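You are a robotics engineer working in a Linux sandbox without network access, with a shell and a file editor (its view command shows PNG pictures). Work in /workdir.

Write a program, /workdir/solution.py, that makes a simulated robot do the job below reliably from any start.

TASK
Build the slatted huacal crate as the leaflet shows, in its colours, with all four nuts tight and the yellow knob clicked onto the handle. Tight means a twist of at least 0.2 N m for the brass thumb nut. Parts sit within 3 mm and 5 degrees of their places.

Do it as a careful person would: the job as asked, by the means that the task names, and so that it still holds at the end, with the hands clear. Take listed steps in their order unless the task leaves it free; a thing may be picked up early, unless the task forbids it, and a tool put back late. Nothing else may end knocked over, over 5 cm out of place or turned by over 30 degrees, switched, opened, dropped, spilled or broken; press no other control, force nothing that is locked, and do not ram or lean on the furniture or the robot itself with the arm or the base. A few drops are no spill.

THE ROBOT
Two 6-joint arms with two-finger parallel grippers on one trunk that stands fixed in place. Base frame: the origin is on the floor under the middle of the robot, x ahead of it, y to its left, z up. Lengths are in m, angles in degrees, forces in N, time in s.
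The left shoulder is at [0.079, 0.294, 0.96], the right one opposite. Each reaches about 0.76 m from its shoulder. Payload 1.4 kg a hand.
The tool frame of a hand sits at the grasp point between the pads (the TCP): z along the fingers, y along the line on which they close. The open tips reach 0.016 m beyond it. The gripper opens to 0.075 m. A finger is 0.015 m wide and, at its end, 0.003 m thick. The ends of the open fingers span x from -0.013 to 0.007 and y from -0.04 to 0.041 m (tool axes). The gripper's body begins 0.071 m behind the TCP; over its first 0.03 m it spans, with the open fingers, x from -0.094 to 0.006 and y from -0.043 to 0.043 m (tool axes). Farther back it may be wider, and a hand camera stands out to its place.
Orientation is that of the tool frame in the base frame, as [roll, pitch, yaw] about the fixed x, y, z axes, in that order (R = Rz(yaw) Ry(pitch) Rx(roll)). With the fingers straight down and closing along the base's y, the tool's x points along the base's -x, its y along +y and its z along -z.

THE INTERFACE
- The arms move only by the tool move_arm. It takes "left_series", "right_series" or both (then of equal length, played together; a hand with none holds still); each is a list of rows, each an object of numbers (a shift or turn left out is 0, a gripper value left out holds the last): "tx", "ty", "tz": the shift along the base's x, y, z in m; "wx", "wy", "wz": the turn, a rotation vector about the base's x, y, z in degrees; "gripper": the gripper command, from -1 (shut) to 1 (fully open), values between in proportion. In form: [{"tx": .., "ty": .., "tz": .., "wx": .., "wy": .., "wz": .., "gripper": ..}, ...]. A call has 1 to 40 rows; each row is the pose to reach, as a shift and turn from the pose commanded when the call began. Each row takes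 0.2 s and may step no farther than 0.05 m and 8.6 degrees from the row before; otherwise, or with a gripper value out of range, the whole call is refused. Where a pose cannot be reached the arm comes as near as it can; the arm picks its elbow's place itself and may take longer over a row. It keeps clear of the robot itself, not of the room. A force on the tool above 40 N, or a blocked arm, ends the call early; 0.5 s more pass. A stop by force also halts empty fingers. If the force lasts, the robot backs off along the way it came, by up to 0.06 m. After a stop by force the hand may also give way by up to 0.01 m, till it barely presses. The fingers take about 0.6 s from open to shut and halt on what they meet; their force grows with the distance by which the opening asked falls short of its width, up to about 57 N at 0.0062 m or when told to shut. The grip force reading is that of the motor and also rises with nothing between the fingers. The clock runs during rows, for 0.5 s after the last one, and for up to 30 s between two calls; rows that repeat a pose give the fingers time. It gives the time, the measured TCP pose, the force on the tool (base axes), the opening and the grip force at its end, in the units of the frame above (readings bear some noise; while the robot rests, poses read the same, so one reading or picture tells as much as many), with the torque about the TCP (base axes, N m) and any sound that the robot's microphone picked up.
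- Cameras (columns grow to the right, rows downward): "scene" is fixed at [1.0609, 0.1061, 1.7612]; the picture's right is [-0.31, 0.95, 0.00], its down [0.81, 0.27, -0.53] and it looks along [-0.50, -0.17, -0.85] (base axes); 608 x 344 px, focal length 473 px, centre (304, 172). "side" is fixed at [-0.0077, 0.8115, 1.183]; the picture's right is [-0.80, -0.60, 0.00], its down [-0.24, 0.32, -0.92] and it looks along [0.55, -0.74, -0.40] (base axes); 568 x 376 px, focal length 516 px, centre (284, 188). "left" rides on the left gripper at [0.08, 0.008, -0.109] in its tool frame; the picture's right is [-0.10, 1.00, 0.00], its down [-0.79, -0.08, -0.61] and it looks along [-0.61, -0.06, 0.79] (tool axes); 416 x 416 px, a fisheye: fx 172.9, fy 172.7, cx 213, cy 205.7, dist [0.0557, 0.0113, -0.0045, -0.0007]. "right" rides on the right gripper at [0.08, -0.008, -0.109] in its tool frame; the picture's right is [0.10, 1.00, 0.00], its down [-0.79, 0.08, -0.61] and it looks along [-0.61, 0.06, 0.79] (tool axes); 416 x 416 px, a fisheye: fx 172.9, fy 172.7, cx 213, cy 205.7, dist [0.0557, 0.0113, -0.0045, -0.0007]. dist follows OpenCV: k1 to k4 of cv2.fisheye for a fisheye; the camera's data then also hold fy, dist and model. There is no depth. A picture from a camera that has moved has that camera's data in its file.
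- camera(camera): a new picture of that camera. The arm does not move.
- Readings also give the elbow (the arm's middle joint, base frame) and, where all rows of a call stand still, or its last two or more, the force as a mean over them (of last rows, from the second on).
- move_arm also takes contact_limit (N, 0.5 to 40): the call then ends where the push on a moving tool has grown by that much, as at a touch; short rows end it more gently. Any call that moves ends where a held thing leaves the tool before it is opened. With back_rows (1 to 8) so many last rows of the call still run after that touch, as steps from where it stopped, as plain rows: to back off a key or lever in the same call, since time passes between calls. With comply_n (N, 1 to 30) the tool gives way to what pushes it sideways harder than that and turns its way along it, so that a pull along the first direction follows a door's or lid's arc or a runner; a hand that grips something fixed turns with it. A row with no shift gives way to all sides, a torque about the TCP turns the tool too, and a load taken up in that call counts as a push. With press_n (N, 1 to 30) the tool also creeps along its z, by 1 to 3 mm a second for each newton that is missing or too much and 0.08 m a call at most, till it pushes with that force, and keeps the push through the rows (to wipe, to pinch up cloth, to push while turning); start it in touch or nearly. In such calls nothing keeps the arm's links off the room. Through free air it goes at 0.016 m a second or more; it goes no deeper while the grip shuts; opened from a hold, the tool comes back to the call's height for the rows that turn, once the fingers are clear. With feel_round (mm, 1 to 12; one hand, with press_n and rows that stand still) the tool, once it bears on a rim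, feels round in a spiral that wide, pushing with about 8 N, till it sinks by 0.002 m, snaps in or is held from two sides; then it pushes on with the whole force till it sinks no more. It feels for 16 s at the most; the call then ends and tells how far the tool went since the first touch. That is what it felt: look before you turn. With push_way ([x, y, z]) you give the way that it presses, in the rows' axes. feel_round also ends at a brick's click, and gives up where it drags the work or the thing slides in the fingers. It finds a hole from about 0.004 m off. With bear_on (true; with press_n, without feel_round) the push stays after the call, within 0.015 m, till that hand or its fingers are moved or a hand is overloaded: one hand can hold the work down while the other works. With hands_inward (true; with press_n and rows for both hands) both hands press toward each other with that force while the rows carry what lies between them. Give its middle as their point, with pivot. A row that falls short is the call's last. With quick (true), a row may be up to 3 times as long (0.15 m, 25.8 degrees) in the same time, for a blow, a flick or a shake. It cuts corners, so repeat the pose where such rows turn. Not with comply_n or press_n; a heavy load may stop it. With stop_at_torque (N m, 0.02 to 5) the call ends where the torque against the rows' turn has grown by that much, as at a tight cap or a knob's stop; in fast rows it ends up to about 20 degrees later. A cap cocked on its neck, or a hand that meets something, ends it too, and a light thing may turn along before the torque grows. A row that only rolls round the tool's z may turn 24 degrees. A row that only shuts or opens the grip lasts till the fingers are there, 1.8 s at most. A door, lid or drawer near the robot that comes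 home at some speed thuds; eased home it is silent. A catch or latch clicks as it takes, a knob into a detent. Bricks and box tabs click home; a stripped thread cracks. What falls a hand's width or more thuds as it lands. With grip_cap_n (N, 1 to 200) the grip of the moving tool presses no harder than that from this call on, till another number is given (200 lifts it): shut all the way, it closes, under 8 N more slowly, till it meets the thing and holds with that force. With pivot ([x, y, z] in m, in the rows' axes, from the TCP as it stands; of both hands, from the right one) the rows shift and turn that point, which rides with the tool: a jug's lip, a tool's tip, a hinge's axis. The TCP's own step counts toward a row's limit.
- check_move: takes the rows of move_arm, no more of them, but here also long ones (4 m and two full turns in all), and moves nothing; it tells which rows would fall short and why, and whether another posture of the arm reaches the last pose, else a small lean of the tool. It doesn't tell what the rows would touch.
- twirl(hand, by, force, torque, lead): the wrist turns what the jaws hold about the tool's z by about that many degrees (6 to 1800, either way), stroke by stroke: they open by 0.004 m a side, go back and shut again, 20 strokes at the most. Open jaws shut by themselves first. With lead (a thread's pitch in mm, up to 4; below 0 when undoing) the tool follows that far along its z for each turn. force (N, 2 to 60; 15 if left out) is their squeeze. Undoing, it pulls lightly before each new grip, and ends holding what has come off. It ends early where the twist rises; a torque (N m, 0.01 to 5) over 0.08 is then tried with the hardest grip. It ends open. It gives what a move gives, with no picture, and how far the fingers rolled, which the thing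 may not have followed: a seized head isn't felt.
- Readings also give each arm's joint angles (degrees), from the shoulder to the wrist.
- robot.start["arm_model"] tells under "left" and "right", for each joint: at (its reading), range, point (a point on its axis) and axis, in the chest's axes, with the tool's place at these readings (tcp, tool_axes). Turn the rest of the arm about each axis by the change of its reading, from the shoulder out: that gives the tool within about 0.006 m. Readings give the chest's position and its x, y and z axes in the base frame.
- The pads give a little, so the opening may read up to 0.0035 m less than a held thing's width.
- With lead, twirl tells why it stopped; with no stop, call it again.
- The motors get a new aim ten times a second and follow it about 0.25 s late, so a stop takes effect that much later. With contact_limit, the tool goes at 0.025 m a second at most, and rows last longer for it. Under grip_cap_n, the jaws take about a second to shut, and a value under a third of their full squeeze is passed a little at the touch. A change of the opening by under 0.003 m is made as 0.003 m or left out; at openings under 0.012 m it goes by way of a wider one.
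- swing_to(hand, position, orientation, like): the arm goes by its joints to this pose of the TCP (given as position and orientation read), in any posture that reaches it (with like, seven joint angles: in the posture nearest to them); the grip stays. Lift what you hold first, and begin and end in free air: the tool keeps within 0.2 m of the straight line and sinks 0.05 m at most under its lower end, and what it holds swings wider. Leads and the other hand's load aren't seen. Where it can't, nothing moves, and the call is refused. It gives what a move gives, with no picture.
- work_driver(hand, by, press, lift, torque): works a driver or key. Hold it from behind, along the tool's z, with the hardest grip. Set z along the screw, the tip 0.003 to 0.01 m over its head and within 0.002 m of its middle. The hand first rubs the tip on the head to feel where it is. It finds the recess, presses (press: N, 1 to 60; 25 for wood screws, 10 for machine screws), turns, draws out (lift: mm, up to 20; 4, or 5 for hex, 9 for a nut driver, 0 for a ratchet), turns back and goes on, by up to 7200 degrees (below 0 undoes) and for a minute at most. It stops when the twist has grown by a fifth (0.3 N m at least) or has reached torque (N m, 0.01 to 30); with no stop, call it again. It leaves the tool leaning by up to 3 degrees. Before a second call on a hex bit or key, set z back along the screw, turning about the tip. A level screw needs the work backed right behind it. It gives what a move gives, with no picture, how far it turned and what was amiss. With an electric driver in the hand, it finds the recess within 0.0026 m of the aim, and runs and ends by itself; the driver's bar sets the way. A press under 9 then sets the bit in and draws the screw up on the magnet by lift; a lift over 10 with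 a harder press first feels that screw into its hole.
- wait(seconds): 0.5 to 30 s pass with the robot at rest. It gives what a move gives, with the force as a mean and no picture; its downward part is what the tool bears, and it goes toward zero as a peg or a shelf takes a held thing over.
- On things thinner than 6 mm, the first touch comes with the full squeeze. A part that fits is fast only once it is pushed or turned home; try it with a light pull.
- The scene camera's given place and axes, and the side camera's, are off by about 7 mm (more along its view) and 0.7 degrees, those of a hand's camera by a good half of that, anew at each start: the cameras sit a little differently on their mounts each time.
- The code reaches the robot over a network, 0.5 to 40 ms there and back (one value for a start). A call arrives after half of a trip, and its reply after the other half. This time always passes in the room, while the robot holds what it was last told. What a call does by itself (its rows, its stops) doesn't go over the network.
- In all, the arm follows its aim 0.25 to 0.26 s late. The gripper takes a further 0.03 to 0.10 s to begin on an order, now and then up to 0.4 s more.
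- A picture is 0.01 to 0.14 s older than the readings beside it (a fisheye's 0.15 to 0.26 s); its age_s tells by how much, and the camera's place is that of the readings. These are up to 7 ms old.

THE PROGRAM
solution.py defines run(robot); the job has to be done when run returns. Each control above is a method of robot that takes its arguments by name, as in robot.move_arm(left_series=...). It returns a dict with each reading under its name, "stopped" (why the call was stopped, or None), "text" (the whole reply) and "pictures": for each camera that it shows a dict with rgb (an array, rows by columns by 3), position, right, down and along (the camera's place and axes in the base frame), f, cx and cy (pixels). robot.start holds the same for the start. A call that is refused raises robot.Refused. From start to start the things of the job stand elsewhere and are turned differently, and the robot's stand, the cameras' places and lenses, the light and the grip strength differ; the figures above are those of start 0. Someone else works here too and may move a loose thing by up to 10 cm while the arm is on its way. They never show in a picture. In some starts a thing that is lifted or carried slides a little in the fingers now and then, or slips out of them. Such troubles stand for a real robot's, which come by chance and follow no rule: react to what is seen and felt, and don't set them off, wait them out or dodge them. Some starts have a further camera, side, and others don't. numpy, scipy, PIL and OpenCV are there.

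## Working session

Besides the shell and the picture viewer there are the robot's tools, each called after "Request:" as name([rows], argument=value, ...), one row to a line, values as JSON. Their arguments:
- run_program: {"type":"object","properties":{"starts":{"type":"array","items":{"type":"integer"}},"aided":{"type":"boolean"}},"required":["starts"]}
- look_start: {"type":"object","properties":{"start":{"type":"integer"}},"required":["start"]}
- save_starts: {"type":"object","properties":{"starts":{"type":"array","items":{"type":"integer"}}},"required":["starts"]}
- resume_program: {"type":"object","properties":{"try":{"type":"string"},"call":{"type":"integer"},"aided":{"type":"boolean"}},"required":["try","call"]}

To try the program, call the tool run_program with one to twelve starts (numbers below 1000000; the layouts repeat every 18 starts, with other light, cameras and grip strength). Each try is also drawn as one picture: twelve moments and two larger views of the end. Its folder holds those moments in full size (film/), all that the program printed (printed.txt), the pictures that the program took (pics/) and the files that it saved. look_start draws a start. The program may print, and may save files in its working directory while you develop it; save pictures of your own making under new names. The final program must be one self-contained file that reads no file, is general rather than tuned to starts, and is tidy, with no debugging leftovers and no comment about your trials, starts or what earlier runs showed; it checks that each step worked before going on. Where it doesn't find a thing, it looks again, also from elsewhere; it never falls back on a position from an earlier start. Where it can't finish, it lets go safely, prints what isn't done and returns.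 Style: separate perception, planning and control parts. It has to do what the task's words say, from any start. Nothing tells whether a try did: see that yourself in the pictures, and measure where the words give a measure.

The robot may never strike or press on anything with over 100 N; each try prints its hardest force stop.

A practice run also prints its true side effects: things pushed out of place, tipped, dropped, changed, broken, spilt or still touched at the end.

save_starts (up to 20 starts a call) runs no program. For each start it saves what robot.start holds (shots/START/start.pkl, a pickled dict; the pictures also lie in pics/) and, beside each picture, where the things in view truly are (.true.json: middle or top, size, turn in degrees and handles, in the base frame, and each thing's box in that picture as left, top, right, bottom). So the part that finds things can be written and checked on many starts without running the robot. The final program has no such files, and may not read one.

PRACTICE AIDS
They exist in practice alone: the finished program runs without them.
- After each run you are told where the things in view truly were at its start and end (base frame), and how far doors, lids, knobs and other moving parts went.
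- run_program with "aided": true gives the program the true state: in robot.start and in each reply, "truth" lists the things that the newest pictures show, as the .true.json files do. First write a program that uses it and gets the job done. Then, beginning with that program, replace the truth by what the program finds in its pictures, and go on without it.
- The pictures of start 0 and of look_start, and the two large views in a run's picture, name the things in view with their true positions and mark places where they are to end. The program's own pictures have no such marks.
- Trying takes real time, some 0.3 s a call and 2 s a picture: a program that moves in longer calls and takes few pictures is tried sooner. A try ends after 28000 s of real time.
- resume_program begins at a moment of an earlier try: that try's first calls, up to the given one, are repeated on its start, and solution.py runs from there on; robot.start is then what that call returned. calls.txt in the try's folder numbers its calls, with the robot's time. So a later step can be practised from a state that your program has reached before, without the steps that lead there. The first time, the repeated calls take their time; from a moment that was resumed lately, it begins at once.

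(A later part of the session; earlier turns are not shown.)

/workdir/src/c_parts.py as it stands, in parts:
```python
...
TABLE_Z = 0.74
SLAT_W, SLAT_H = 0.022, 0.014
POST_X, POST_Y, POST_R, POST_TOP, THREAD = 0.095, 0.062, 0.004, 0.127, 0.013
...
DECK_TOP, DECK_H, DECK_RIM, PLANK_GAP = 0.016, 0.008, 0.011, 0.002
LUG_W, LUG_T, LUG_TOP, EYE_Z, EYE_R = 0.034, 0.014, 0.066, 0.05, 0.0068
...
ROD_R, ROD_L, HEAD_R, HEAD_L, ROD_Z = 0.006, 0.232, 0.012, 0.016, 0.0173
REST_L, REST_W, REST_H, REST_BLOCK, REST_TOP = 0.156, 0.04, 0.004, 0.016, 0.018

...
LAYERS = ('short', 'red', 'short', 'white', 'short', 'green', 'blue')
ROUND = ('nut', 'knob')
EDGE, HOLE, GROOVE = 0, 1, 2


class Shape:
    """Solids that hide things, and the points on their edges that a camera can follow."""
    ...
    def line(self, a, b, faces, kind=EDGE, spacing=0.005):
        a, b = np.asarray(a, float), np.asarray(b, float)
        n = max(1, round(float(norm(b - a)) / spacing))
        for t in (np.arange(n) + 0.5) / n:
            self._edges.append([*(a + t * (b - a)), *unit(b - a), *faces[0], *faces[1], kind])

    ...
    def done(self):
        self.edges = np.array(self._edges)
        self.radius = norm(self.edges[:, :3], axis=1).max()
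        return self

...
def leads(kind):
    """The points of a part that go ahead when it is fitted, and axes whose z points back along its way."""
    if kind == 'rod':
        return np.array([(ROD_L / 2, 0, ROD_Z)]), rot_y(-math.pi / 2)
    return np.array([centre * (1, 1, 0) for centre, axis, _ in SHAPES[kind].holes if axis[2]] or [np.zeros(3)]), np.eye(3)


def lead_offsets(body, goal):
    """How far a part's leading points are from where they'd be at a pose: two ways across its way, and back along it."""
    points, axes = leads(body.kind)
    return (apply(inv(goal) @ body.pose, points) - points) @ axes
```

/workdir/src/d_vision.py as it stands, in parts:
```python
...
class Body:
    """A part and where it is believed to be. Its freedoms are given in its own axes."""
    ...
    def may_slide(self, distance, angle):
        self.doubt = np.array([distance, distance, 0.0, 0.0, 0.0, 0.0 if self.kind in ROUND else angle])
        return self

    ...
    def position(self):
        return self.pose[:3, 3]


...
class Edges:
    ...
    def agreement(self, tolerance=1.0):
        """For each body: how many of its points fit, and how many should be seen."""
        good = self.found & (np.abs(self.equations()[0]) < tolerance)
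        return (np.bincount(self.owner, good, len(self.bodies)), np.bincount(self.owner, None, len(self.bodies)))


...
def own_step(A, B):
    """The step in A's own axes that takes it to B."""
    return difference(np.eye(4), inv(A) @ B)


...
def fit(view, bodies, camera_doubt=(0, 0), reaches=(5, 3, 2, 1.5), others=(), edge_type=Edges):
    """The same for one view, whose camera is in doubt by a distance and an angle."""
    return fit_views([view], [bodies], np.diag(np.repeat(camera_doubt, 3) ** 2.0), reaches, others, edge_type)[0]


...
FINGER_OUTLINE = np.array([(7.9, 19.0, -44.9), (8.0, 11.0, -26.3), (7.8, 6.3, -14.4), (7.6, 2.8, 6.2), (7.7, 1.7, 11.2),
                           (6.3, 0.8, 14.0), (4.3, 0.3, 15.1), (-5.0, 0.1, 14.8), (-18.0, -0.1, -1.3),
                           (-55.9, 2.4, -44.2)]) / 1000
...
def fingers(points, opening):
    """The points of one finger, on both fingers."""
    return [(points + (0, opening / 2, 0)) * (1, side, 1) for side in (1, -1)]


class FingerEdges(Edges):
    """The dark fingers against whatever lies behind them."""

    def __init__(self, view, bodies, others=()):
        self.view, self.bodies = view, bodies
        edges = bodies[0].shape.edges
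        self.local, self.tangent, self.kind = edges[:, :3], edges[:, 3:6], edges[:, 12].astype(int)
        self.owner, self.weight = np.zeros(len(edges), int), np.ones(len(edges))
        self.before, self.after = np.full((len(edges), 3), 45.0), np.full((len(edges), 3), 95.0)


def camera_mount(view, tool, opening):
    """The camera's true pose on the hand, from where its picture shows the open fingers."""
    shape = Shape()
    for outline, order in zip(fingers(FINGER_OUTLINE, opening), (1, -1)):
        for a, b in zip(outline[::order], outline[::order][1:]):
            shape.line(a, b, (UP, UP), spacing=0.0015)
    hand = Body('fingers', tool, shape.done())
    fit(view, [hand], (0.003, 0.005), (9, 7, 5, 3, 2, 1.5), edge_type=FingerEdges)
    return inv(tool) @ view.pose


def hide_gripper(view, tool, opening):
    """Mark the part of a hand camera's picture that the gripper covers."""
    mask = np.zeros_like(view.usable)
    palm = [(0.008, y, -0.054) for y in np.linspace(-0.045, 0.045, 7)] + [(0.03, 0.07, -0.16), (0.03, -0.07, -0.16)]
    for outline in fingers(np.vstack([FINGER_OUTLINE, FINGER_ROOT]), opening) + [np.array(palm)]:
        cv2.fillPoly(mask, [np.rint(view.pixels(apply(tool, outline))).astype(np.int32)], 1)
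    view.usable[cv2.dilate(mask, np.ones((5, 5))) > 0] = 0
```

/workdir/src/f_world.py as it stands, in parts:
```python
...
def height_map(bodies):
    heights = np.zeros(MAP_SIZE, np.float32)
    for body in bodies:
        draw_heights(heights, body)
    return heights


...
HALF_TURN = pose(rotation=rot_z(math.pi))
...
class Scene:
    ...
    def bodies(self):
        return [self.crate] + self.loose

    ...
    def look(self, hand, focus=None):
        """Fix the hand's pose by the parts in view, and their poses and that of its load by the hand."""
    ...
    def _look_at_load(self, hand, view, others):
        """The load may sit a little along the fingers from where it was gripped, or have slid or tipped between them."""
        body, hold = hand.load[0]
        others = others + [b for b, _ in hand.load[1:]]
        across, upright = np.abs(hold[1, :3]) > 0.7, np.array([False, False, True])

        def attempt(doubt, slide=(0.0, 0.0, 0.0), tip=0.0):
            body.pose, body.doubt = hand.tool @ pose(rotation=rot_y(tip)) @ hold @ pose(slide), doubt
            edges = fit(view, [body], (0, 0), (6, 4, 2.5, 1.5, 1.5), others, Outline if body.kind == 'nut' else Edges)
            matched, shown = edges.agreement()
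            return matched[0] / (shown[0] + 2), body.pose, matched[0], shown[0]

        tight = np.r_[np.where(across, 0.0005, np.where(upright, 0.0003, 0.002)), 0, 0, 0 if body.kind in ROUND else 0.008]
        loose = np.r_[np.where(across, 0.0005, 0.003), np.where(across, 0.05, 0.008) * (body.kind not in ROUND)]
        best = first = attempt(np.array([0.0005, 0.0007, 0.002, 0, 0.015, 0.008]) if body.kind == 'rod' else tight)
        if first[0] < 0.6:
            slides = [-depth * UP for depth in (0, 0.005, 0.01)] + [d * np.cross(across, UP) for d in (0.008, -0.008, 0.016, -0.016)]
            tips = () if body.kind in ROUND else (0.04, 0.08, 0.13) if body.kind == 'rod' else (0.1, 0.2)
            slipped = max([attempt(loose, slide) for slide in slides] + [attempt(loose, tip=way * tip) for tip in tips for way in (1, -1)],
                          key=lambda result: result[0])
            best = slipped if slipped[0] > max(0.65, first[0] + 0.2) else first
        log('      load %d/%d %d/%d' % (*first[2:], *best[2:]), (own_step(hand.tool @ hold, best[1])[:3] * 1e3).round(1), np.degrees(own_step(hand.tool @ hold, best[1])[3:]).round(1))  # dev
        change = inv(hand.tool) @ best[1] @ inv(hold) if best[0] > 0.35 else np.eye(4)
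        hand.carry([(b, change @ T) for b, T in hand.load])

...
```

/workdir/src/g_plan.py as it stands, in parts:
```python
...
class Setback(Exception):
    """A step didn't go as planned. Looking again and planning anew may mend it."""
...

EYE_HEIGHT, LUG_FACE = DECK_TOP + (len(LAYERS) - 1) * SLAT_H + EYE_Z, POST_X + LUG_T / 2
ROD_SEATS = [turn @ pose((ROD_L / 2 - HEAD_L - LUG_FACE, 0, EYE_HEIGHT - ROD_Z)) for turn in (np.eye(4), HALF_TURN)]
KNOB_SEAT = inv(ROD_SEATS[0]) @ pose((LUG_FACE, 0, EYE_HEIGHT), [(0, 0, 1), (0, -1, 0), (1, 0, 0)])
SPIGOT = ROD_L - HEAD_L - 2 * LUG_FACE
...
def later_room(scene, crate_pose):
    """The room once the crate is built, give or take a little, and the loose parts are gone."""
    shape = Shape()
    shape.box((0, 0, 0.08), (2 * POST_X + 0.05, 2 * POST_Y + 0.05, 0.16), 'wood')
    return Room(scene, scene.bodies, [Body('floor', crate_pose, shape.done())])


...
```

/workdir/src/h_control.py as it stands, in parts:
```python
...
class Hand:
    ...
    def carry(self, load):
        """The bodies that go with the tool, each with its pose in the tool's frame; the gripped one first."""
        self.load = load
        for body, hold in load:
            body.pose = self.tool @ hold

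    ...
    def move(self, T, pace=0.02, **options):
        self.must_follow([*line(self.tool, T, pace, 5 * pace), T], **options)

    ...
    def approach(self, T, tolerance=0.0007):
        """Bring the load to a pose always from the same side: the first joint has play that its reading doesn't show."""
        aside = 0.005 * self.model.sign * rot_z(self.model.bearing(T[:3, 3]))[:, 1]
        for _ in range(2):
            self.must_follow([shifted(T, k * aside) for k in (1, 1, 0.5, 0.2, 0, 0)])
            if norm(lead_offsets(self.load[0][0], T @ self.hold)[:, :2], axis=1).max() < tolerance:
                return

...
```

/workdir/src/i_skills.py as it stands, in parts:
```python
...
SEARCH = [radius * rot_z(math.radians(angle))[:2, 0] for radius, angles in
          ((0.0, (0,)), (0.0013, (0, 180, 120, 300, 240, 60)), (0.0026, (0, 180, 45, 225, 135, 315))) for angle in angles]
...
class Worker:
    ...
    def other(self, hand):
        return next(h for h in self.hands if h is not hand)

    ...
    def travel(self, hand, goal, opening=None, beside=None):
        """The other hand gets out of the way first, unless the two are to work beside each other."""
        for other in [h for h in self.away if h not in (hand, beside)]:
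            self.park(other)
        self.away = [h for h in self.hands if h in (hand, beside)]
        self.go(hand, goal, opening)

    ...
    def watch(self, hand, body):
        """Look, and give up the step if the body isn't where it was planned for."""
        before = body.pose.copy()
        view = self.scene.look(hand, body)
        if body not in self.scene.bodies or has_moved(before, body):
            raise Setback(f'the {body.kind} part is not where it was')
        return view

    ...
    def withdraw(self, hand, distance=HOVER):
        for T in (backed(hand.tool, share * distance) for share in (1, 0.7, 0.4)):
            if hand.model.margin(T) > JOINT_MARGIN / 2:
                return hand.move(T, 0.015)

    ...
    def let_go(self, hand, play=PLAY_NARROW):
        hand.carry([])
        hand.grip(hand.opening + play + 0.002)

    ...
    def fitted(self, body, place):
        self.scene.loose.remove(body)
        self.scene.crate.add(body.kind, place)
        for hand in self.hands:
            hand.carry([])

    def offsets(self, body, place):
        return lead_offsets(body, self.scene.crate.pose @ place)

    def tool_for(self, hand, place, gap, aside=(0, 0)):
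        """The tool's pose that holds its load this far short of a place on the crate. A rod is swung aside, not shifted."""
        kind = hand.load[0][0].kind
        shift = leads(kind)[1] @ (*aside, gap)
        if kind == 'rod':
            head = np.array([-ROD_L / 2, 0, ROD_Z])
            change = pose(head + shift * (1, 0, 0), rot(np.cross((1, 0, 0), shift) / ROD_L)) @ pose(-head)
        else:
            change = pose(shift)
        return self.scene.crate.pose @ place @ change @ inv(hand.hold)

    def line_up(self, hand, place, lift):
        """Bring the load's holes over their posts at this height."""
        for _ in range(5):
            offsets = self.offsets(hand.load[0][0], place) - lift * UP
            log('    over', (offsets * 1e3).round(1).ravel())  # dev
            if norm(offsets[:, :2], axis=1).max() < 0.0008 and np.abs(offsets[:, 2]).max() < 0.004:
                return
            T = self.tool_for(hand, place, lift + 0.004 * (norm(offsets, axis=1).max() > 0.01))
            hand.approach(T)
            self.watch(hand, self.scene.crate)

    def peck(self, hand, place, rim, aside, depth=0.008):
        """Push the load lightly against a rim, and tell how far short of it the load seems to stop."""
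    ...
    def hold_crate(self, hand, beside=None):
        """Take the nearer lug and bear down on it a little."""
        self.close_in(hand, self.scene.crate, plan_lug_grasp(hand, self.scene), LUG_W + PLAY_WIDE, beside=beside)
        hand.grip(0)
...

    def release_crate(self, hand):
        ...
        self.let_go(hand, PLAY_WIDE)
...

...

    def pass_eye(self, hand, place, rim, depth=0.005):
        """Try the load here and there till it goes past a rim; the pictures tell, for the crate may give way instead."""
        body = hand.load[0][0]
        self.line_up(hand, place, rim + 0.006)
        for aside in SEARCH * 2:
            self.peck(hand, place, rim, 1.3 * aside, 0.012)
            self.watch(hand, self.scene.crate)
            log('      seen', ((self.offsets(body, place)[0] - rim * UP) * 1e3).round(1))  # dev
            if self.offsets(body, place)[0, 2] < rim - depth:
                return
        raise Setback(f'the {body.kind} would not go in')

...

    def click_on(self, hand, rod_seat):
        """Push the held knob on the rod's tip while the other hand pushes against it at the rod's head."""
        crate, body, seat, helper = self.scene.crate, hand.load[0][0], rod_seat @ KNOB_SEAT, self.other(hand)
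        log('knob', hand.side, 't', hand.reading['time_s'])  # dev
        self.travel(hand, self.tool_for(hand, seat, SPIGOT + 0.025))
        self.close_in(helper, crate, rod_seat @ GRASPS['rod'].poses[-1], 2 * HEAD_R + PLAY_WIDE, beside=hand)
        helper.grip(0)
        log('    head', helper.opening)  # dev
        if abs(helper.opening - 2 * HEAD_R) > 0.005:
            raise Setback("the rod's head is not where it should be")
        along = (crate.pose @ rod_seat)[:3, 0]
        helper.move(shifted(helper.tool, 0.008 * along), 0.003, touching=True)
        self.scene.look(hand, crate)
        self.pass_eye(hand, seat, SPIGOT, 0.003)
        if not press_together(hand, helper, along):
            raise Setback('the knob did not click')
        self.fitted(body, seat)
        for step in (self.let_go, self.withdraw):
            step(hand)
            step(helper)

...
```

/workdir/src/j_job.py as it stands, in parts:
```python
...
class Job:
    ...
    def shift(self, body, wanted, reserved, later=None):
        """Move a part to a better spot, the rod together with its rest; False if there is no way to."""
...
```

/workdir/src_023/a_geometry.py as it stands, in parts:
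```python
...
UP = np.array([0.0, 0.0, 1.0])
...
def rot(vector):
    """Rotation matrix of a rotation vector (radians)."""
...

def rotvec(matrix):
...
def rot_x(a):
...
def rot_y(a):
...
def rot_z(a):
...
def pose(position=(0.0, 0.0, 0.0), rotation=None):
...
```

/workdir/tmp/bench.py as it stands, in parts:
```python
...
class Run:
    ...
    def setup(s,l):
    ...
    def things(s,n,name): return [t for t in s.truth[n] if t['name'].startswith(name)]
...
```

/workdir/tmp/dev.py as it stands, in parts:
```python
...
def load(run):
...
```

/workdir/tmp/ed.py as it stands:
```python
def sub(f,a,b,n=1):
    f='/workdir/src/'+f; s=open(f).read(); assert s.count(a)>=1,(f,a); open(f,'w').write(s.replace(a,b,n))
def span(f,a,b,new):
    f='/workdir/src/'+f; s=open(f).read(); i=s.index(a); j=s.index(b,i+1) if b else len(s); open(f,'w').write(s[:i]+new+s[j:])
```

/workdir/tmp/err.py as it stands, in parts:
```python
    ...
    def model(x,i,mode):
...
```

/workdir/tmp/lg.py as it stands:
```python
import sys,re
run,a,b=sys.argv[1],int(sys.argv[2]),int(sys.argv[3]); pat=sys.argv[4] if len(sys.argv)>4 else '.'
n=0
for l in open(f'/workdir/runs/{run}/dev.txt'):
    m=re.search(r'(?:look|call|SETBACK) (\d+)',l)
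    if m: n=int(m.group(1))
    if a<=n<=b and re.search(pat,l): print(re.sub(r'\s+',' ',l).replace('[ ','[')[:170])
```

```bash
cd /workdir; python3 - <<'EOF'
exec(open('/workdir/tmp/ed.py').read())
span('d_vision.py','class FingerEdges','def camera_mount','''class Silhouette(Edges):
    """An outline that nothing hides, dark on one side of its way and light on the other."""

    def __init__(self, view, bodies, others=()):
        self.view, self.bodies = view, bodies
        edges = bodies[0].shape.edges
        self.local, self.tangent, self.kind = edges[:, :3], edges[:, 3:6], edges[:, 12].astype(int)
        self.owner, self.weight = np.zeros(len(edges), int), np.ones(len(edges))
        self.before, self.after = np.full((len(edges), 3), 45.0), np.full((len(edges), 3), 95.0)


def outlined(T, outlines):
    shape = Shape()
    for outline in outlines:
        for a, b in zip(outline, outline[1:]):
            shape.line(a, b, (UP, UP), spacing=0.0015)
    return Body('outline', T, shape.done())


''')
span('d_vision.py','    shape = Shape()\n    for outline, order','    return inv(tool)','''    one, other = fingers(FINGER_OUTLINE, opening)
    fit(view, [outlined(tool, [one, other[::-1]])], (0.003, 0.005), (9, 7, 5, 3, 2, 1.5), edge_type=Silhouette)
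''')
sub('d_vision.py','def hide_gripper','''def tip_shift(view, rod):
    """How far the held rod's tip is from where it is thought to be, by its round end against the dark lug."""
    expected = rod.pose @ pose(ROD_TIP)
    tip = outlined(expected, [[ROD_R * rot_x(a)[:, 2] for a in np.radians(np.arange(-110, 111, 10))]])
    tip.doubt[1:3] = 0.004
    matched, shown = fit(view, [tip], reaches=(4, 2.5, 1.5, 1.5), edge_type=Silhouette).agreement()
    log('      tip', (own_step(expected, tip.pose)[[2, 1]] * 1e3).round(1), matched, shown)  # dev
    return own_step(expected, tip.pose)[:3] * (matched[0] > 0.8 * shown[0])


def hide_gripper''')
sub('c_parts.py','REST_L, REST_W','ROD_TIP, ROD_END = np.array([(ROD_L / 2, 0, ROD_Z), (-ROD_L / 2, 0, ROD_Z)])\nREST_L, REST_W')
sub('c_parts.py',"return np.array([(ROD_L / 2, 0, ROD_Z)]), rot_y","return ROD_TIP[None], rot_y")
sub('c_parts.py','def lead_offsets','''def swung(shift):
    """The change of the rod's pose that shifts its tip so, while its head only follows lengthwise."""
    return pose(ROD_END + shift * (1, 0, 0), rot(np.cross((1, 0, 0), shift) / ROD_L)) @ pose(-ROD_END)


def lead_offsets''')
span('i_skills.py',"        if kind == 'rod':\n            head","    def line_up","""        return self.scene.crate.pose @ place @ (swung if kind == 'rod' else pose)(shift) @ inv(hand.hold)

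""")
sub('f_world.py',"""        for body in bodies:
            body.may_slide(*((0.005, 0.05) if body in (focus, self.crate) else (0.001, 0.01)))
""","""        # From behind the rod, the crate shows too little of itself to tell a turn from a shift.
        free = (0.003, 0.003) if any(body.kind == 'rod' for body in load[:1]) else (0.005, 0.05)
        for body in bodies:
            body.may_slide(*(free if body in (focus, self.crate) else (0.001, 0.01)))
""")
sub('f_world.py',"""        best = first = attempt(np.array([0.0005, 0.0007, 0.002, 0, 0.015, 0.008]) if body.kind == 'rod' else tight)
""","""        outside = norm(body.position[:2] - self.crate.position[:2]) > LUG_FACE + ROD_L / 2 - 0.003
        if body.kind == 'rod':
            tight = np.array([0.0005, 0.0007, 0.002, 0, 0.015 if outside else 0.002, 0.008])
        best = first = attempt(tight)
""")
sub('f_world.py',"""        change = inv(hand.tool) @ best[1] @ inv(hold) if best[0] > 0.35 else np.eye(4)
""","""        body.pose = best[1] if best[0] > 0.35 else hand.tool @ hold
        if body.kind == 'rod' and outside:
            body.pose = body.pose @ swung(tip_shift(view, body))
        change = inv(hand.tool) @ body.pose @ inv(hold)
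""")
sub('g_plan.py',"EYE_HEIGHT, LUG_FACE = DECK_TOP + (len(LAYERS) - 1) * SLAT_H + EYE_Z, POST_X + LUG_T / 2\n","")
sub('c_parts.py',"ROUND = ('nut', 'knob')\n","ROUND = ('nut', 'knob')\nEYE_HEIGHT, LUG_FACE = DECK_TOP + (len(LAYERS) - 1) * SLAT_H + EYE_Z, POST_X + LUG_T / 2\n")
span('i_skills.py','    def pass_eye','    def click_on','''    def pass_eye(self, hand, place, rim):
        """Try the rod here and there till it goes well past a lug's face. Its tip sinks as it presses, so it starts high."""
        body = hand.load[0][0]
        self.line_up(hand, place, rim + 0.006)
        for aside in 1.4 * np.array(SEARCH * 2) + (0.0012, 0):
            if self.peck(hand, place, rim, aside, 0.012) < -0.005:
                hand.move(self.tool_for(hand, place, rim - 0.024, aside), 0.004, touching=True)
            self.watch(hand, self.scene.crate)
            log('      seen', ((self.offsets(body, place)[0] - rim * UP) * 1e3).round(1), hand.force)  # dev
            if self.offsets(body, place)[0, 2] < rim - 0.016:
                return
        raise Setback('the rod would not go into an eye')

    def push_rod(self, hand, seat, gap, pace):
        hand.move(self.tool_for(hand, seat, gap), pace, touching=True, contact_limit=12)
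        self.watch(hand, self.scene.crate)
        log('      at', (self.offsets(hand.load[0][0], seat)[0] * 1e3).round(1), hand.force)  # dev
        if self.offsets(hand.load[0][0], seat)[0, 2] > gap + 0.016:
            raise Setback('the rod sticks in an eye')

    def insert_rod(self, hand, seat):
        log('rod', hand.side, 't', hand.reading['time_s'])  # dev
        self.travel(hand, self.tool_for(hand, seat, ROD_L - HEAD_L + 0.025))
        self.hold_crate(self.other(hand), hand)
        self.scene.look(self.other(hand), self.scene.crate)
        self.watch(hand, self.scene.crate)
        self.pass_eye(hand, seat, ROD_L - HEAD_L)
        for gap in (0.14, 0.085, SPIGOT + LUG_T + 0.014):
            self.push_rod(hand, seat, gap, 0.01)
        self.pass_eye(hand, seat, SPIGOT + LUG_T)
        self.push_rod(hand, seat, -0.008, 0.004)
        self.fitted(hand.load[0][0], seat)
        self.let_go(hand)
        self.release_crate(self.other(hand))
        self.withdraw(hand)

    def find_tip(self, hand, seat):
        """Try the knob here and there till it goes onto the rod's tip; the pictures tell, for the crate may give way instead."""
        self.line_up(hand, seat, SPIGOT + 0.006)
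        for aside in SEARCH * 2:
            self.peck(hand, seat, SPIGOT, 1.3 * aside, 0.012)
            self.watch(hand, self.scene.crate)
            log('      seen', ((self.offsets(hand.load[0][0], seat)[0] - SPIGOT * UP) * 1e3).round(1))  # dev
            if self.offsets(hand.load[0][0], seat)[0, 2] < SPIGOT - 0.003:
                return
        raise Setback("the knob would not go onto the rod's tip")

''')
sub('i_skills.py',"self.pass_eye(hand, seat, SPIGOT, 0.003)","self.find_tip(hand, seat)")
EOF
cat > tmp/b11.py <<'EOF'
exec(open('/workdir/tmp/bench.py').read())
def log(*a):
    if 'tip' in a[0]: print('     ',*a,end='')
errs=[]
for run,cnt in (('024_start17',4),('024_start2',19),('023_start2',1),('023_start3',5),('023_start5',13),('023_start7',2),('023_start12',3)):
    R=Run(run); ls=[l for l in R.looks if 'insert_rod' in l['chain'] and l['load']][:cnt]; st=None
    for l in ls:
        sc,h,focus=R.setup(l)
        if st: sc.crate.pose=st[1].copy(); h.model.drift=st[2].copy(); h.carry([(h.load[0][0],st[0])])
        v=sc.look(h,focus); rod=h.load[0][0]
        seat=min(ROD_SEATS,key=lambda s:norm(rotvec(inv(sc.crate.pose@s)@rod.pose)))
        st=(h.hold,sc.crate.pose.copy(),h.model.drift.copy())
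        off=lead_offsets(rod,sc.crate.pose@seat)[0]
        tr=R.things(l['n'],'wooden')[0]; tc=R.things(l['n'],'huacal')[0]
        C=pose((*tc['centre'][:2],TABLE_Z),rot_z(np.radians(tc['yaw']))); C=C if C[:3,0]@sc.crate.pose[:3,0]>0 else C@HALF_TURN
        Rr=rot_z(np.radians(tr['yaw']-90))@rot_y(np.radians(tr['tilt']-90)); T=pose(tr['centre'],Rr)@pose((0,0,-ROD_Z)); t=Body('rod',T)
        true=lead_offsets(t,C@seat)[0]
        print(run[2:],l['n'],(off*1e3).round(1),'err',((off-true)*1e3).round(1)[[0,2]])
EOF
python3 tmp/b11.py
```

```text
            tip [ 5.1 -1.9] [22.] [22]4_start17 2043 [ 18.9  -5.8 240.9] err [ 6.9 -5.9]
            tip [-5.   1.2] [22.] [22]4_start17 2046 [ -0.2   0.1 229.3] err [ 1.8 -2.3]
            tip [-1.8 -0.1] [22.] [22]4_start17 2049 [ -2.4  -1.  229. ] err [-0.4 -0.4]
            tip [-1.5  0.6] [22.] [22]4_start17 2051 [ -4.8   2.  216.3] err [ 2.3 -0.2]
            tip [ 0.3 -0.8] [22.] [22]4_start2 1549 [ -5.4  -7.9 245.6] err [-0.3 -6.9]
            tip [-1.7  0.2] [22.] [22]4_start2 1552 [ -0.2   0.2 226.9] err [-0.2 -2.9]
            tip [-1.6  0.2] [22.] [22]4_start2 1555 [  0.1  -0.3 224. ] err [ 0.1 -0.7]
            tip [-1.6  0.1] [22.] [22]4_start2 1558 [ -0.4  -0.6 221.6] err [ 1.6 -0.1]
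            tip [-1.3 -0.1] [22.] [22]4_start2 1561 [ -4.3  -0.3 221.6] err [ 1.7 -0.5]
            tip [-1.8  0.3] [22.] [22]4_start2 1563 [ -3.2   0.2 221.2] err [ 1.8 -0.9]
            tip [4.9 0.5] [13.] [22]4_start2 1565 [ -8.2  -0.9 217.1] err [-4.2 -0. ]
4_start2 1570 [ -2.7  -0.6 204.1] err [-2.7  0.5]
4_start2 1572 [ -4.    0.5 146.7] err [-3.   0.3]
4_start2 1574 [-4.5 -0.  87.2] err [-2.4 -2.4]
4_start2 1576 [-5.8 -1.1 37.1] err [-2.8 -2.3]
4_start2 1579 [-6.8  1.7 31.2] err [-3.8 -2.6]
4_start2 1582 [-7.8  0.5 32.4] err [-3.8 -2.4]
4_start2 1585 [-7.7  1.2 30.4] err [-3.7 -3.4]
4_start2 1588 [-8.6  0.9 32.2] err [-4.6 -2.8]
4_start2 1591 [-8.6  0.3 32.2] err [-4.6 -2.8]
4_start2 1595 [-15.6   0.4  26.1] err [-8.5 -3.5]
4_start2 1600 [ 6.2 -1.6 17.5] err [ 7.2 -1.5]
4_start2 1602 [ 1.  -1.8  1.7] err [ 2.  -2.3]
            tip [-2.3 -0. ] [22.] [22]3_start2 1635 [  3.9  -2.5 247.5] err [-0.1 -4.7]
            tip [-1.6  0.3] [22.] [22]3_start3 1547 [  1.   -3.1 245.5] err [-0.  -2.8]
            tip [-0.4 -0. ] [22.] [22]3_start3 1550 [ -2.7   3.1 227.6] err [-0.7 -3.1]
            tip [-0.8  0.2] [22.] [22]3_start3 1553 [ -1.9   0.9 221.3] err [ 0.1 -2.5]
            tip [-0.5  0.3] [22.] [22]3_start3 1556 [  0.    1.7 222.5] err [ 0.  -1.8]
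            tip [-0.2  0.1] [22.] [22]3_start3 1559 [ -0.8   0.9 222.5] err [ 0.2 -1.1]
            tip [-0.  -0.7] [21.] [22]3_start5 1444 [  1.3  -3.7 242.6] err [-0.7 -7.7]
            tip [-0.7 -0.3] [22.] [22]3_start5 1447 [  0.7  -2.7 227. ] err [-1.3 -5.4]
            tip [-0.7  0.1] [22.] [22]3_start5 1450 [ -2.2   0.4 218.3] err [-0.2 -5.1]
            tip [ 0.1 -0.6] [22.] [22]3_start5 1453 [  0.2  -1.9 221.1] err [ 1.3 -4.3]
            tip [-0.9 -0.3] [21.] [22]3_start5 1455 [ -1.7  -1.7 222.1] err [ 1.3 -2.4]
3_start5 1460 [ -5.1   1.5 205. ] err [-5.1 -1.2]
3_start5 1462 [ -4.8   2.9 148.7] err [-3.8 -2.4]
3_start5 1464 [-3.4  2.7 89.5] err [-3.4 -2.6]
3_start5 1466 [-4.8  1.7 38.8] err [-2.7 -4.5]
3_start5 1469 [-2.3  1.3 35.6] err [-3.3 -4.5]
3_start5 1472 [-0.5  2.7 31.9] err [-3.6 -4.6]
3_start5 1474 [ 0.9  1.8 31.6] err [-3.1 -5.6]
3_start5 1479 [-2.7  1.8 18.6] err [-2.7 -4.4]
            tip [-0.3  0.3] [22.] [22]3_start7 1525 [  7.4  -0.8 243.6] err [-0.7 -3.4]
            tip [-0.3  0.1] [22.] [22]3_start7 1528 [  2.1  -1.2 226.6] err [ 0.1 -1.6]
            tip [-2.4  0.4] [22.] [22]3_start12 1453 [  1.6  -3.5 242.4] err [ 0.6 -2.8]
            tip [-1.5  0.3] [22.] [22]3_start12 1456 [ -0.8   0.  226.8] err [ 0.2 -1.3]
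            tip [-1.2  0.2] [22.] [22]3_start12 1459 [ -1.3  -0.3 221.5] err [0.7 0.3]
```

```bash
cd /workdir; python3 - <<'EOF'
exec(open('/workdir/tmp/ed.py').read())
sub('f_world.py',"""        outside = norm(body.position[:2] - self.crate.position[:2]) > LUG_FACE + ROD_L / 2 - 0.003
        if body.kind == 'rod':
            tight = np.array([0.0005, 0.0007, 0.002, 0, 0.015 if outside else 0.002, 0.008])
        best = first = attempt(tight)
""","""        best = first = attempt(np.array([0.0005, 0.0007, 0.002, 0, 0.03, 0.008]) if body.kind == 'rod' else tight)
""")
sub('f_world.py',"""        body.pose = best[1] if best[0] > 0.35 else hand.tool @ hold
        if body.kind == 'rod' and outside:
            body.pose = body.pose @ swung(tip_shift(view, body))
        change = inv(hand.tool) @ body.pose @ inv(hold)
""","""        change = inv(hand.tool) @ best[1] @ inv(hold) if best[0] > 0.35 else np.eye(4)
""")
EOF
sed -i "s/        print(run\[2:\],l\['n'\],(off/        if off[2]>.21: tip_shift(v,rod)\n        print(run[2:],l['n'],(off/" tmp/b11.py; python3 tmp/b11.py
```

```text
            tip [ 4.8 -1.9] [22.] [22]4_start17 2043 [ 14.1  -3.9 240.6] err [ 2.1 -6.1]
            tip [-2.   0.5] [22.] [22]4_start17 2046 [  1.8  -0.4 229.4] err [ 3.8 -2.2]
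            tip [-2.8  0. ] [22.] [22]4_start17 2049 [  0.5  -1.1 229. ] err [ 2.5 -0.4]
            tip [-2.7  0.7] [22.] [22]4_start17 2051 [ -1.9   1.4 216.3] err [ 5.1 -0.1]
            tip [ 0.7 -0.9] [22.] [22]4_start2 1549 [ -6.   -7.  245.6] err [-1.  -6.9]
            tip [-1.1 -0.1] [22.] [22]4_start2 1552 [  0.8   0.3 226.9] err [ 0.8 -2.9]
            tip [-2.4  0.3] [22.] [22]4_start2 1555 [  2.4  -0.7 223.8] err [ 2.4 -0.9]
            tip [-3.5  0.4] [22.] [22]4_start2 1558 [  3.   -1.  221.3] err [ 5.  -0.5]
            tip [-3.6  0.3] [22.] [22]4_start2 1561 [ -0.8  -0.5 221.3] err [ 5.2 -0.8]
            tip [-3.9  0.7] [22.] [22]4_start2 1563 [  0.6  -0.5 220.9] err [ 5.7 -1.2]
            tip [-1.3  0.7] [12.] [22]4_start2 1565 [ -1.4  -0.9 216.8] err [ 2.7 -0.3]
4_start2 1570 [  5.5  -0.6 204.1] err [5.5 0.5]
4_start2 1572 [  5.4   0.5 146.7] err [6.4 0.3]
4_start2 1574 [ 3.8 -0.8 87. ] err [ 5.9 -2.5]
4_start2 1576 [ 3.  -2.2 36.9] err [ 6.  -2.5]
4_start2 1579 [ 2.5  0.7 30.9] err [ 5.5 -2.9]
4_start2 1582 [ 2.1 -0.5 32.1] err [ 6.2 -2.7]
4_start2 1585 [ 2.5  0.3 30.2] err [ 6.5 -3.6]
4_start2 1588 [ 1.5 -0.1 31.9] err [ 5.5 -3.1]
4_start2 1591 [ 1.7 -0.6 31.8] err [ 5.7 -3.1]
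4_start2 1595 [-2.6  0.5 25.6] err [ 4.5 -4. ]
4_start2 1600 [ 3.2 -1.4 17.5] err [ 4.2 -1.5]
4_start2 1602 [ 1.3 -1.8  1.9] err [ 2.3 -2.1]
            tip [-2.5  0. ] [22.] [22]3_start2 1635 [  6.4  -2.5 247.6] err [ 2.4 -4.6]
            tip [-1.7  0.3] [22.] [22]3_start3 1547 [  2.6  -3.5 245.5] err [ 1.6 -2.8]
            tip [-1.4  0.1] [22.] [22]3_start3 1550 [ -1.3   3.  227.5] err [ 0.7 -3.1]
            tip [-1.4  0.3] [22.] [22]3_start3 1553 [ -0.5   0.7 221.2] err [ 1.5 -2.5]
            tip [-1.2  0.4] [22.] [22]3_start3 1556 [  1.3   1.3 222.3] err [ 1.3 -2. ]
            tip [-0.9  0.3] [22.] [22]3_start3 1559 [  0.1   0.6 222.3] err [ 1.1 -1.3]
            tip [ 0.2 -0.8] [21.] [22]3_start5 1444 [  1.1  -3.  242.6] err [-0.9 -7.8]
            tip [ 0.  -0.6] [22.] [22]3_start5 1447 [  0.7  -2.1 226.9] err [-1.3 -5.4]
            tip [-0.2 -0.1] [22.] [22]3_start5 1450 [ -2.    0.6 218.3] err [ 0.  -5.1]
            tip [-0.  -0.6] [22.] [22]3_start5 1453 [  0.3  -1.2 221. ] err [ 1.3 -4.4]
            tip [-0.4 -0.6] [21.] [22]3_start5 1455 [ -1.4  -1.1 222. ] err [ 1.6 -2.5]
3_start5 1460 [ -2.    1.1 205. ] err [-2.  -1.2]
3_start5 1462 [ -1.    2.3 148.4] err [ 0.  -2.7]
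3_start5 1464 [ 1.2  1.5 89.5] err [ 1.2 -2.6]
3_start5 1466 [-0.9  0.7 38.8] err [ 1.1 -4.6]
3_start5 1469 [ 0.7  0.5 35.5] err [-0.3 -4.5]
3_start5 1472 [ 1.9  2.1 31.9] err [-1.1 -4.6]
3_start5 1474 [ 4.2  1.1 31.7] err [ 0.2 -5.5]
3_start5 1479 [ 0.1  1.  18.5] err [ 0.1 -4.5]
            tip [-0.5  0.4] [22.] [22]3_start7 1525 [  7.9  -1.2 243.6] err [-0.2 -3.4]
            tip [-0.9  0.2] [22.] [22]3_start7 1528 [  2.9  -1.4 226.6] err [ 0.9 -1.6]
            tip [-2.4  0.4] [22.] [22]3_start12 1453 [  3.9  -3.9 242.4] err [ 2.9 -2.8]
            tip [-2.4  0.4] [22.] [22]3_start12 1456 [  1.6  -0.4 226.6] err [ 2.6 -1.5]
            tip [-2.4  0.4] [22.] [22]3_start12 1459 [  1.1  -0.8 221.3] err [3.1 0.1]
```

```bash
cd /workdir; python3 - <<'EOF'
exec(open('/workdir/tmp/ed.py').read())
span('i_skills.py','    def pass_eye','    def push_rod','''    def pass_eye(self, hand, seat, rim, aim):
        """Try the rod here and there till it goes well past a lug's face."""
        for aside in aim + 1.5 * np.array(SEARCH * 2):
            hand.approach(self.tool_for(hand, seat, rim + 0.007, aside))
            self.watch(hand, self.scene.crate)
            if self.peck(hand, seat, rim, aside, 0.012) < -0.005:
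                hand.move(self.tool_for(hand, seat, rim - 0.024, aside), 0.004, touching=True)
                log('      pushed', ((self.offsets(hand.load[0][0], seat)[0] - rim * UP) * 1e3).round(1), hand.force)  # dev
                if self.offsets(hand.load[0][0], seat)[0, 2] < rim - 0.015:
                    return
            hand.move(self.tool_for(hand, seat, rim + 0.007, aside), 0.004, touching=True)
        raise Setback('the rod would not go into an eye')

''')
span('i_skills.py','    def push_rod','    def find_tip','''    def push_rod(self, hand, seat, gap, aim, pace):
        hand.move(self.tool_for(hand, seat, gap, aim), pace, touching=True, contact_limit=12)
        self.watch(hand, self.scene.crate)
        log('      at', (self.offsets(hand.load[0][0], seat)[0] * 1e3).round(1), hand.force)  # dev
        if self.offsets(hand.load[0][0], seat)[0, 2] > gap + 0.016:
            raise Setback('the rod sticks in an eye')

    def insert_rod(self, hand, seat):
        """Lead the held rod through both eyes while the other hand holds the crate."""
        crate, body, helper = self.scene.crate, hand.load[0][0], self.other(hand)
        first, second = ROD_L - HEAD_L, SPIGOT + LUG_T
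        log('rod', hand.side, 't', hand.reading['time_s'])  # dev
        self.travel(hand, self.tool_for(hand, seat, first + 0.025))
        self.hold_crate(helper, hand)
        self.scene.look(helper, crate)
        self.watch(hand, crate)
        self.line_up(hand, seat, first + 0.007)
        # The tip sinks as it presses, so it is aimed a little high.
        aim = ((0.0015 * UP - tip_shift(self.watch(hand, crate), body)) @ leads('rod')[1])[:2]
        self.pass_eye(hand, seat, first, aim)
        for gap in (0.14, 0.085, second + 0.014):
            self.push_rod(hand, seat, gap, aim, 0.01)
        self.pass_eye(hand, seat, second, aim)
        self.push_rod(hand, seat, -0.008, aim, 0.004)
        self.fitted(body, seat)
        self.let_go(hand)
        self.release_crate(helper)
        self.withdraw(hand)

''')
EOF
cat > tmp/w1.py <<'EOF'
exec(open('/workdir/tmp/dev.py').read())
import re
for run in sys.argv[1:]:
    print('==',run)
    txt=open(f'/workdir/runs/{run}/dev.txt').read().split('\n')
    for l in txt:
        if re.match(r'thread|SETB|    down|    led|    again',l) or (l.startswith('    peck') and len(l.split('[')[2].split())>5): print(l[:120])
EOF
python3 tmp/w1.py 024_start2 024_start17 | cut -c1-110 | awk '/^thread/{printf "\n%s ", $0; next} /peck/{printf " P"; next} /down/{printf " D"; next} /led/{next} {printf " %s", $0}'; echo; ls runs/024_start2 | head -30
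```

```text
 == 024_start2 SETBACK 77 the nut part is not where it was
thread right short [-0.095  0.     0.016] t 358.1  P D
thread right short [0.095 0.    0.016] t 403.1  P D D D D
thread left red [0.    0.062 0.03 ] t 481.9  P D
thread left red [ 0.    -0.062  0.03 ] t 533.6  P D
thread right short [-0.095  0.     0.044] t 582.9  P D D
thread right short [0.095 0.    0.044] t 639.1  P D
thread left white [0.    0.062 0.058] t 689.2  P D
thread left white [ 0.    -0.062  0.058] t 737.0  P P P D
thread right short [0.095 0.    0.072] t 806.5  P P D SETBACK 576 the short part is not where it was
thread right short [-0.095  0.     0.072] t 881.1  P D
thread left green [0.    0.062 0.086] t 926.8  P D
thread left green [ 0.    -0.062  0.086] t 968.5  P D
thread right blue [-0.095  0.     0.1  ] t 1013.0  P D D D D D D D D SETBACK 724 a slat sticks at the threads
thread right blue [-0.095  0.     0.1  ] t 1140.5  P D
thread right blue [0.095 0.    0.1  ] t 1179.2  P D D D D D D D D SETBACK 823 a slat sticks at the threads
thread right blue [0.095 0.    0.1  ] t 1287.7  P D == 024_start17
thread right short [-0.095  0.     0.016] t 304.5  P D
thread right short [0.095 0.    0.016] t 346.6  P D
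thread left red [0.    0.062 0.03 ] t 398.8  P D
thread left red [ 0.    -0.062  0.03 ] t 448.3  P P P D
thread right short [-0.095  0.     0.044] t 516.4  P D
thread right short [0.095 0.    0.044] t 557.5  P D
thread left white [0.    0.062 0.058] t 610.8  P D
thread left white [ 0.    -0.062  0.058] t 655.4  P D D D D D D D D SETBACK 499 a slat sticks at the threads
thread left white [ 0.    -0.062  0.058] t 777.8  P D D D D D D D D SETBACK 559 a slat sticks at the threads
thread left white [ 0.    -0.062  0.058] t 892.4  P D
thread right short [0.095 0.    0.072] t 942.4  P D
thread right short [-0.095  0.     0.072] t 1020.5  P D
thread left green [0.    0.062 0.086] t 1067.5  P D
thread left green [ 0.    -0.062  0.086] t 1109.3  P D
thread right blue [-0.095  0.     0.1  ] t 1160.2  P P D
thread right blue [0.095 0.    0.1  ] t 1224.7  P P D D D D D D D D SETBACK 863 a slat sticks at the threads
thread left blue [0.095 0.    0.1  ] t 1372.6  P D SETBACK 1224 a nut would not go on its post SETBACK 1413 a nut would not go on its post SETBACK 2059 the right arm was stopped: stopped in row 5 (left hand): the held thing left the tool; the comman SETBACK 2065 the right arm was stopped: out of reach SETBACK 2067 the right arm was stopped: out of reach SETBACK 2067 there is no free way
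calls.txt
dev.txt
film
film.png
log.pkl
pics
printed.txt
solution.py
state_1032.pkl
state_1120.pkl
state_1159.pkl
state_120.pkl
state_1258.pkl
state_1295.pkl
state_1386.pkl
state_141.pkl
state_1456.pkl
state_1519.pkl
state_1607.pkl
state_1631.pkl
state_164.pkl
state_1683.pkl
state_1701.pkl
state_1724.pkl
state_1726.pkl
state_180.pkl
state_196.pkl
state_214.pkl
state_234.pkl
state_257.pkl
```

```bash
cd /workdir; cat > tmp/w2.py <<'EOF'
exec(open('/workdir/tmp/dev.py').read())
def rows(kw): return kw.get('left_series') or kw.get('right_series')
def show(run,a,b,side,name):
    print('==',run,a,b)
    L=[e for e in load(run) if a<=e[0]<=b]; aim=None
    for n,nm,kw,r in L:
        if nm=='camera':
            c=[t for t in r['truth'] if t['name'].startswith('huacal')][0]
            ws=[t for t in r['truth'] if t['name'].startswith(name)]; w=max(ws,key=lambda t:t['centre'][2])
            d=rot_z(-np.radians(c['yaw']))@(np.array(w['centre'])-c['centre'])
            print(n,'      crate',c['centre'][:2],c['yaw'],'slat rel',(d[:2]*1e3).round(1),'z',w['centre'][2],'yaw',w['yaw'],'tilt',w.get('tilt'))
        else:
            R=rows(kw); print(n,len(R),'last row',[round(R[-1][k]*1e3,1) for k in('tx','ty','tz')],[round(R[-1][k],1) for k in('wx','wy','wz')],'|',r[side+'_position'],r[side+'_orientation'],r[side+'_force'],r[side+'_torque'])
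show(sys.argv[1],int(sys.argv[2]),int(sys.argv[3]),sys.argv[4],sys.argv[5])
EOF
python3 tmp/w2.py 024_start2 668 700 right blue; python3 tmp/lg.py 024_start2 660 724 | grep -v look | cut -c1-150
```

```text
== 024_start2 668 700
668 3 last row [3.8, 1.9, -28.0] [-0.0, 0.3, -0.2] | [0.3359, -0.4778, 0.8166] [179.1, 19.6, 170.1] [0.2, 0.3, 0.0] [0.0, 0.0, 0.02]
669       crate [0.371, 0.025] -91.0 slat rel [501.5 -23.3] z 0.773 yaw 170.0 tilt 0
670 2 last row [-0.6, 0.7, -2.2] [-0.1, 0.4, -0.3] | [0.3353, -0.4756, 0.8121] [179.2, 19.0, 169.9] [-2.5, 0.9, 0.0] [0.0, -0.05, 0.02]
671 2 last row [-0.2, -0.8, 1.5] [-0.1, -0.1, -0.1] | [0.335, -0.4757, 0.8126] [179.1, 18.9, 169.7] [-0.2, 0.0, -0.1] [0.0, -0.02, 0.03]
672 2 last row [-0.0, -0.7, 1.1] [-0.1, -0.1, -0.0] | [0.3352, -0.4766, 0.8133] [179.1, 18.9, 169.7] [-0.6, 0.9, -1.5] [-0.01, -0.04, 0.01]
673 4 last row [2.3, -0.6, -15.2] [-0.1, -0.1, -0.0] | [0.3382, -0.4784, 0.8001] [179.5, 19.4, 169.7] [-0.2, -1.0, 0.5] [-0.01, 0.01, 0.03]
674 2 last row [-0.2, 0.7, -3.2] [0.2, 0.2, 0.1] | [0.337, -0.4776, 0.7969] [179.2, 18.9, 169.5] [-0.5, 0.0, -0.5] [-0.03, 0.0, -0.02]
675 1 last row [0.0, 0.0, 0.0] [0.0, 0.0, 0.0] | [0.3373, -0.4774, 0.7969] [179.2, 18.9, 169.6] [-0.8, 1.5, 0.2] [0.01, 0.06, -0.01]
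676 2 last row [0.0, 0.0, 0.0] [0.0, 0.0, 0.0] | [0.3373, -0.4774, 0.7969] [179.2, 18.9, 169.6] [0.1, -0.9, 0.2] [-0.01, 0.05, 0.0]
677 4 last row [0.1, 0.2, 16.2] [0.0, 0.1, 0.0] | [0.336, -0.4761, 0.8081] [179.0, 18.4, 169.5] [0.1, -0.8, 0.2] [0.02, -0.01, 0.02]
678 3 last row [-4.8, 1.3, 28.3] [0.1, 0.1, -0.0] | [0.3298, -0.4744, 0.8366] [179.0, 18.4, 169.4] [0.0, 0.5, -1.7] [0.02, -0.04, -0.02]
679 17 last row [33.9, 406.2, 109.9] [1.1, 0.7, 9.0] | [0.3658, -0.069, 0.9506] [177.9, 17.7, 178.4] [-0.3, 0.5, 0.1] [0.01, 0.0, 0.01]
680       crate [0.371, 0.025] -91.0 slat rel [95.  -0.3] z 0.927 yaw 180.0 tilt 0
681 6 last row [0.3, 0.9, -18.0] [-0.0, 0.0, -0.6] | [0.3665, -0.07, 0.9329] [178.1, 17.6, 177.6] [-0.8, -0.5, -0.4] [0.01, 0.01, -0.01]
682 6 last row [-0.6, 1.5, -1.0] [0.1, -0.0, 0.1] | [0.3661, -0.068, 0.9311] [177.9, 17.8, 177.7] [0.0, -0.8, 0.4] [0.01, 0.02, 0.01]
683       crate [0.371, 0.025] -91.0 slat rel [96.   0.7] z 0.907 yaw 179.0 tilt 0
684 6 last row [-1.1, 1.4, -3.5] [-0.0, 0.0, 0.1] | [0.3661, -0.0657, 0.9285] [177.8, 18.0, 177.7] [-0.1, -0.5, -0.9] [0.04, 0.0, 0.02]
685 6 last row [-0.9, -0.6, -0.6] [-0.1, 0.2, 0.1] | [0.3646, -0.0655, 0.926] [178.3, 17.4, 177.9] [-0.2, 0.4, 0.5] [0.01, 0.0, 0.01]
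686       crate [0.371, 0.025] -91.0 slat rel [93.  -0.4] z 0.902 yaw 179.0 tilt 0
687 6 last row [0.1, -0.8, 1.2] [0.3, -0.2, 0.1] | [0.365, -0.0675, 0.9249] [178.4, 17.3, 178.1] [-0.6, -0.1, -0.3] [-0.01, 0.0, 0.0]
688 6 last row [-0.1, 0.6, 1.9] [0.3, -0.3, -0.0] | [0.3644, -0.067, 0.9263] [178.1, 17.7, 178.1] [0.3, 0.1, 0.1] [0.01, 0.03, 0.02]
689       crate [0.371, 0.025] -91.0 slat rel [95.  -1.3] z 0.902 yaw 179.0 tilt 0
690 6 last row [0.4, 0.8, 1.1] [0.1, -0.0, -0.0] | [0.3649, -0.0663, 0.9278] [177.9, 17.8, 177.8] [-0.6, 0.6, -0.7] [0.03, 0.03, 0.0]
691       crate [0.371, 0.025] -91.0 slat rel [94.  -0.4] z 0.904 yaw 179.0 tilt 0
692 10 last row [0.2, 0.1, -16.8] [0.0, 0.1, 0.2] | [0.3646, -0.0663, 0.9166] [177.7, 18.1, 177.7] [0.5, -0.9, -0.6] [0.01, 0.02, 0.01]
693 20 last row [-2.8, -2.1, -1.4] [-0.0, -0.0, 1.0] | [0.3636, -0.0675, 0.9107] [177.8, 18.2, 178.5] [0.6, 0.0, 0.3] [-0.02, 0.0, -0.03]
694 20 last row [2.8, 2.2, -11.6] [0.0, 0.0, -1.0] | [0.3652, -0.0663, 0.9081] [177.7, 18.4, 178.0] [0.1, 0.0, 4.3] [-0.1, -0.14, -0.09]
695 3 last row [0.1, -0.4, 19.7] [0.2, -0.7, -0.0] | [0.3644, -0.0671, 0.9153] [177.9, 18.3, 178.0] [0.5, -0.5, -1.2] [-0.01, 0.0, 0.02]
696       crate [0.371, 0.025] -91.0 slat rel [95.  -0.3] z 0.891 yaw 179.0 tilt 1
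697 20 last row [-2.9, -1.7, -6.6] [-0.1, 0.6, 1.3] | [0.3643, -0.0677, 0.9111] [177.7, 18.1, 178.7] [0.7, -0.3, 0.1] [-0.01, 0.0, 0.01]
698 20 last row [3.5, 2.7, -11.6] [0.0, 0.1, -1.2] | [0.3653, -0.0665, 0.9087] [177.7, 18.2, 177.9] [0.8, 1.4, 4.3] [-0.08, -0.17, -0.07]
699 3 last row [0.1, -0.7, 19.5] [0.2, -0.5, -0.2] | [0.3647, -0.0674, 0.9161] [177.9, 18.1, 178.0] [0.5, -0.8, -0.8] [0.0, -0.01, -0.01]
700       crate [0.371, 0.025] -91.0 slat rel [94.  -1.4] z 0.892 yaw 179.0 tilt 1
== step call 664 cpu 63 t 995.4 
pick right blue [0.34 -0.477 0.74 ] grasp 0.0 18.0 True t 914.5 
 at [0.5 -0.4 -0.7] 
 width 0.0135 0.014 
thread right blue [-0.095 0. 0.1 ] t 1013.0 
 load 60/86 60/86 [0.1 0. 0. ] [-0. 0. 0.2] 
 over [-0.2 1.6 23.1 -0.2 0. 23.1] 
 load 60/86 60/86 [-0. -0.1 0. ] [0. 0. -0.] 
 over [-1.4 1.2 3.3 -1.4 1.5 3.5] 
 load 59/86 59/86 [0.1 0.1 0. ] [0. -0. -0.1] 
 over [0.5 -0.8 -1.3 0.5 -0.6 -2. ] 
 load 63/86 63/86 [0.1 0.1 0. ] [-0. -0. -0.1] 
 over [0.5 1.2 -1.4 0.5 1.1 -1.6] 
 load 58/86 58/86 [-0. 0. 0.] [0. -0. -0.] 
 over [0.1 -0.3 -0.3 0.1 0.3 -0.1] 
 peck [0. 0.] [0.1 -0.4 -7.8 0.1 0.3 -7. ] [0.5 -0.9 -0.6] 
 down 4.0 [-3.6 -2.1] [0. 0. 4.] 
 load 56/86 56/86 [0. 0. 0.] [-0. -0. -0.1] 
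 down 5.0 [-2.6 -1.6] [1. 1. 4.] 
 load 58/86 58/86 [-0. -0. 0.] [-0. 0. -0.] 
 down 4.0 [-2.9 -1.8] [-2. -0. 4.] 
 load 53/85 53/85 [-0. -0.1 0. ] [0. -0. 0.] 
 down 5.0 [-3.3 -2. ] [-0. 0. 4.] 
 load 52/85 52/85 [-0. 0. 0.] [0. 0. -0.] 
 down 6.0 [-1.5 -0.5] [-2. -1. 2.] 
 load 53/86 53/86 [0.1 0. 0. ] [-0. -0. -0.] 
 down 4.0 [-2.8 -1.8] [-1. 1. 5.] 
 load 52/86 52/86 [0. 0. 0.] [0. 0. -0.1] 
 down 5.0 [-3.1 -1.7] [-0. -0. 2.] 
 load 57/86 57/86 [-0. -0. 0.] [-0. 0. -0.] 
 down 6.0 [-2.5 -1.4] [-1. -1. 4.] 
 load 56/85 56/85 [0. -0. 0.] [-0. -0. 0.] 
SETBACK 724 a slat sticks at the threads 
== step call 724 cpu 69 t 1117.8 
put right blue [0.36 -0.14 0.74] 180.0 
```

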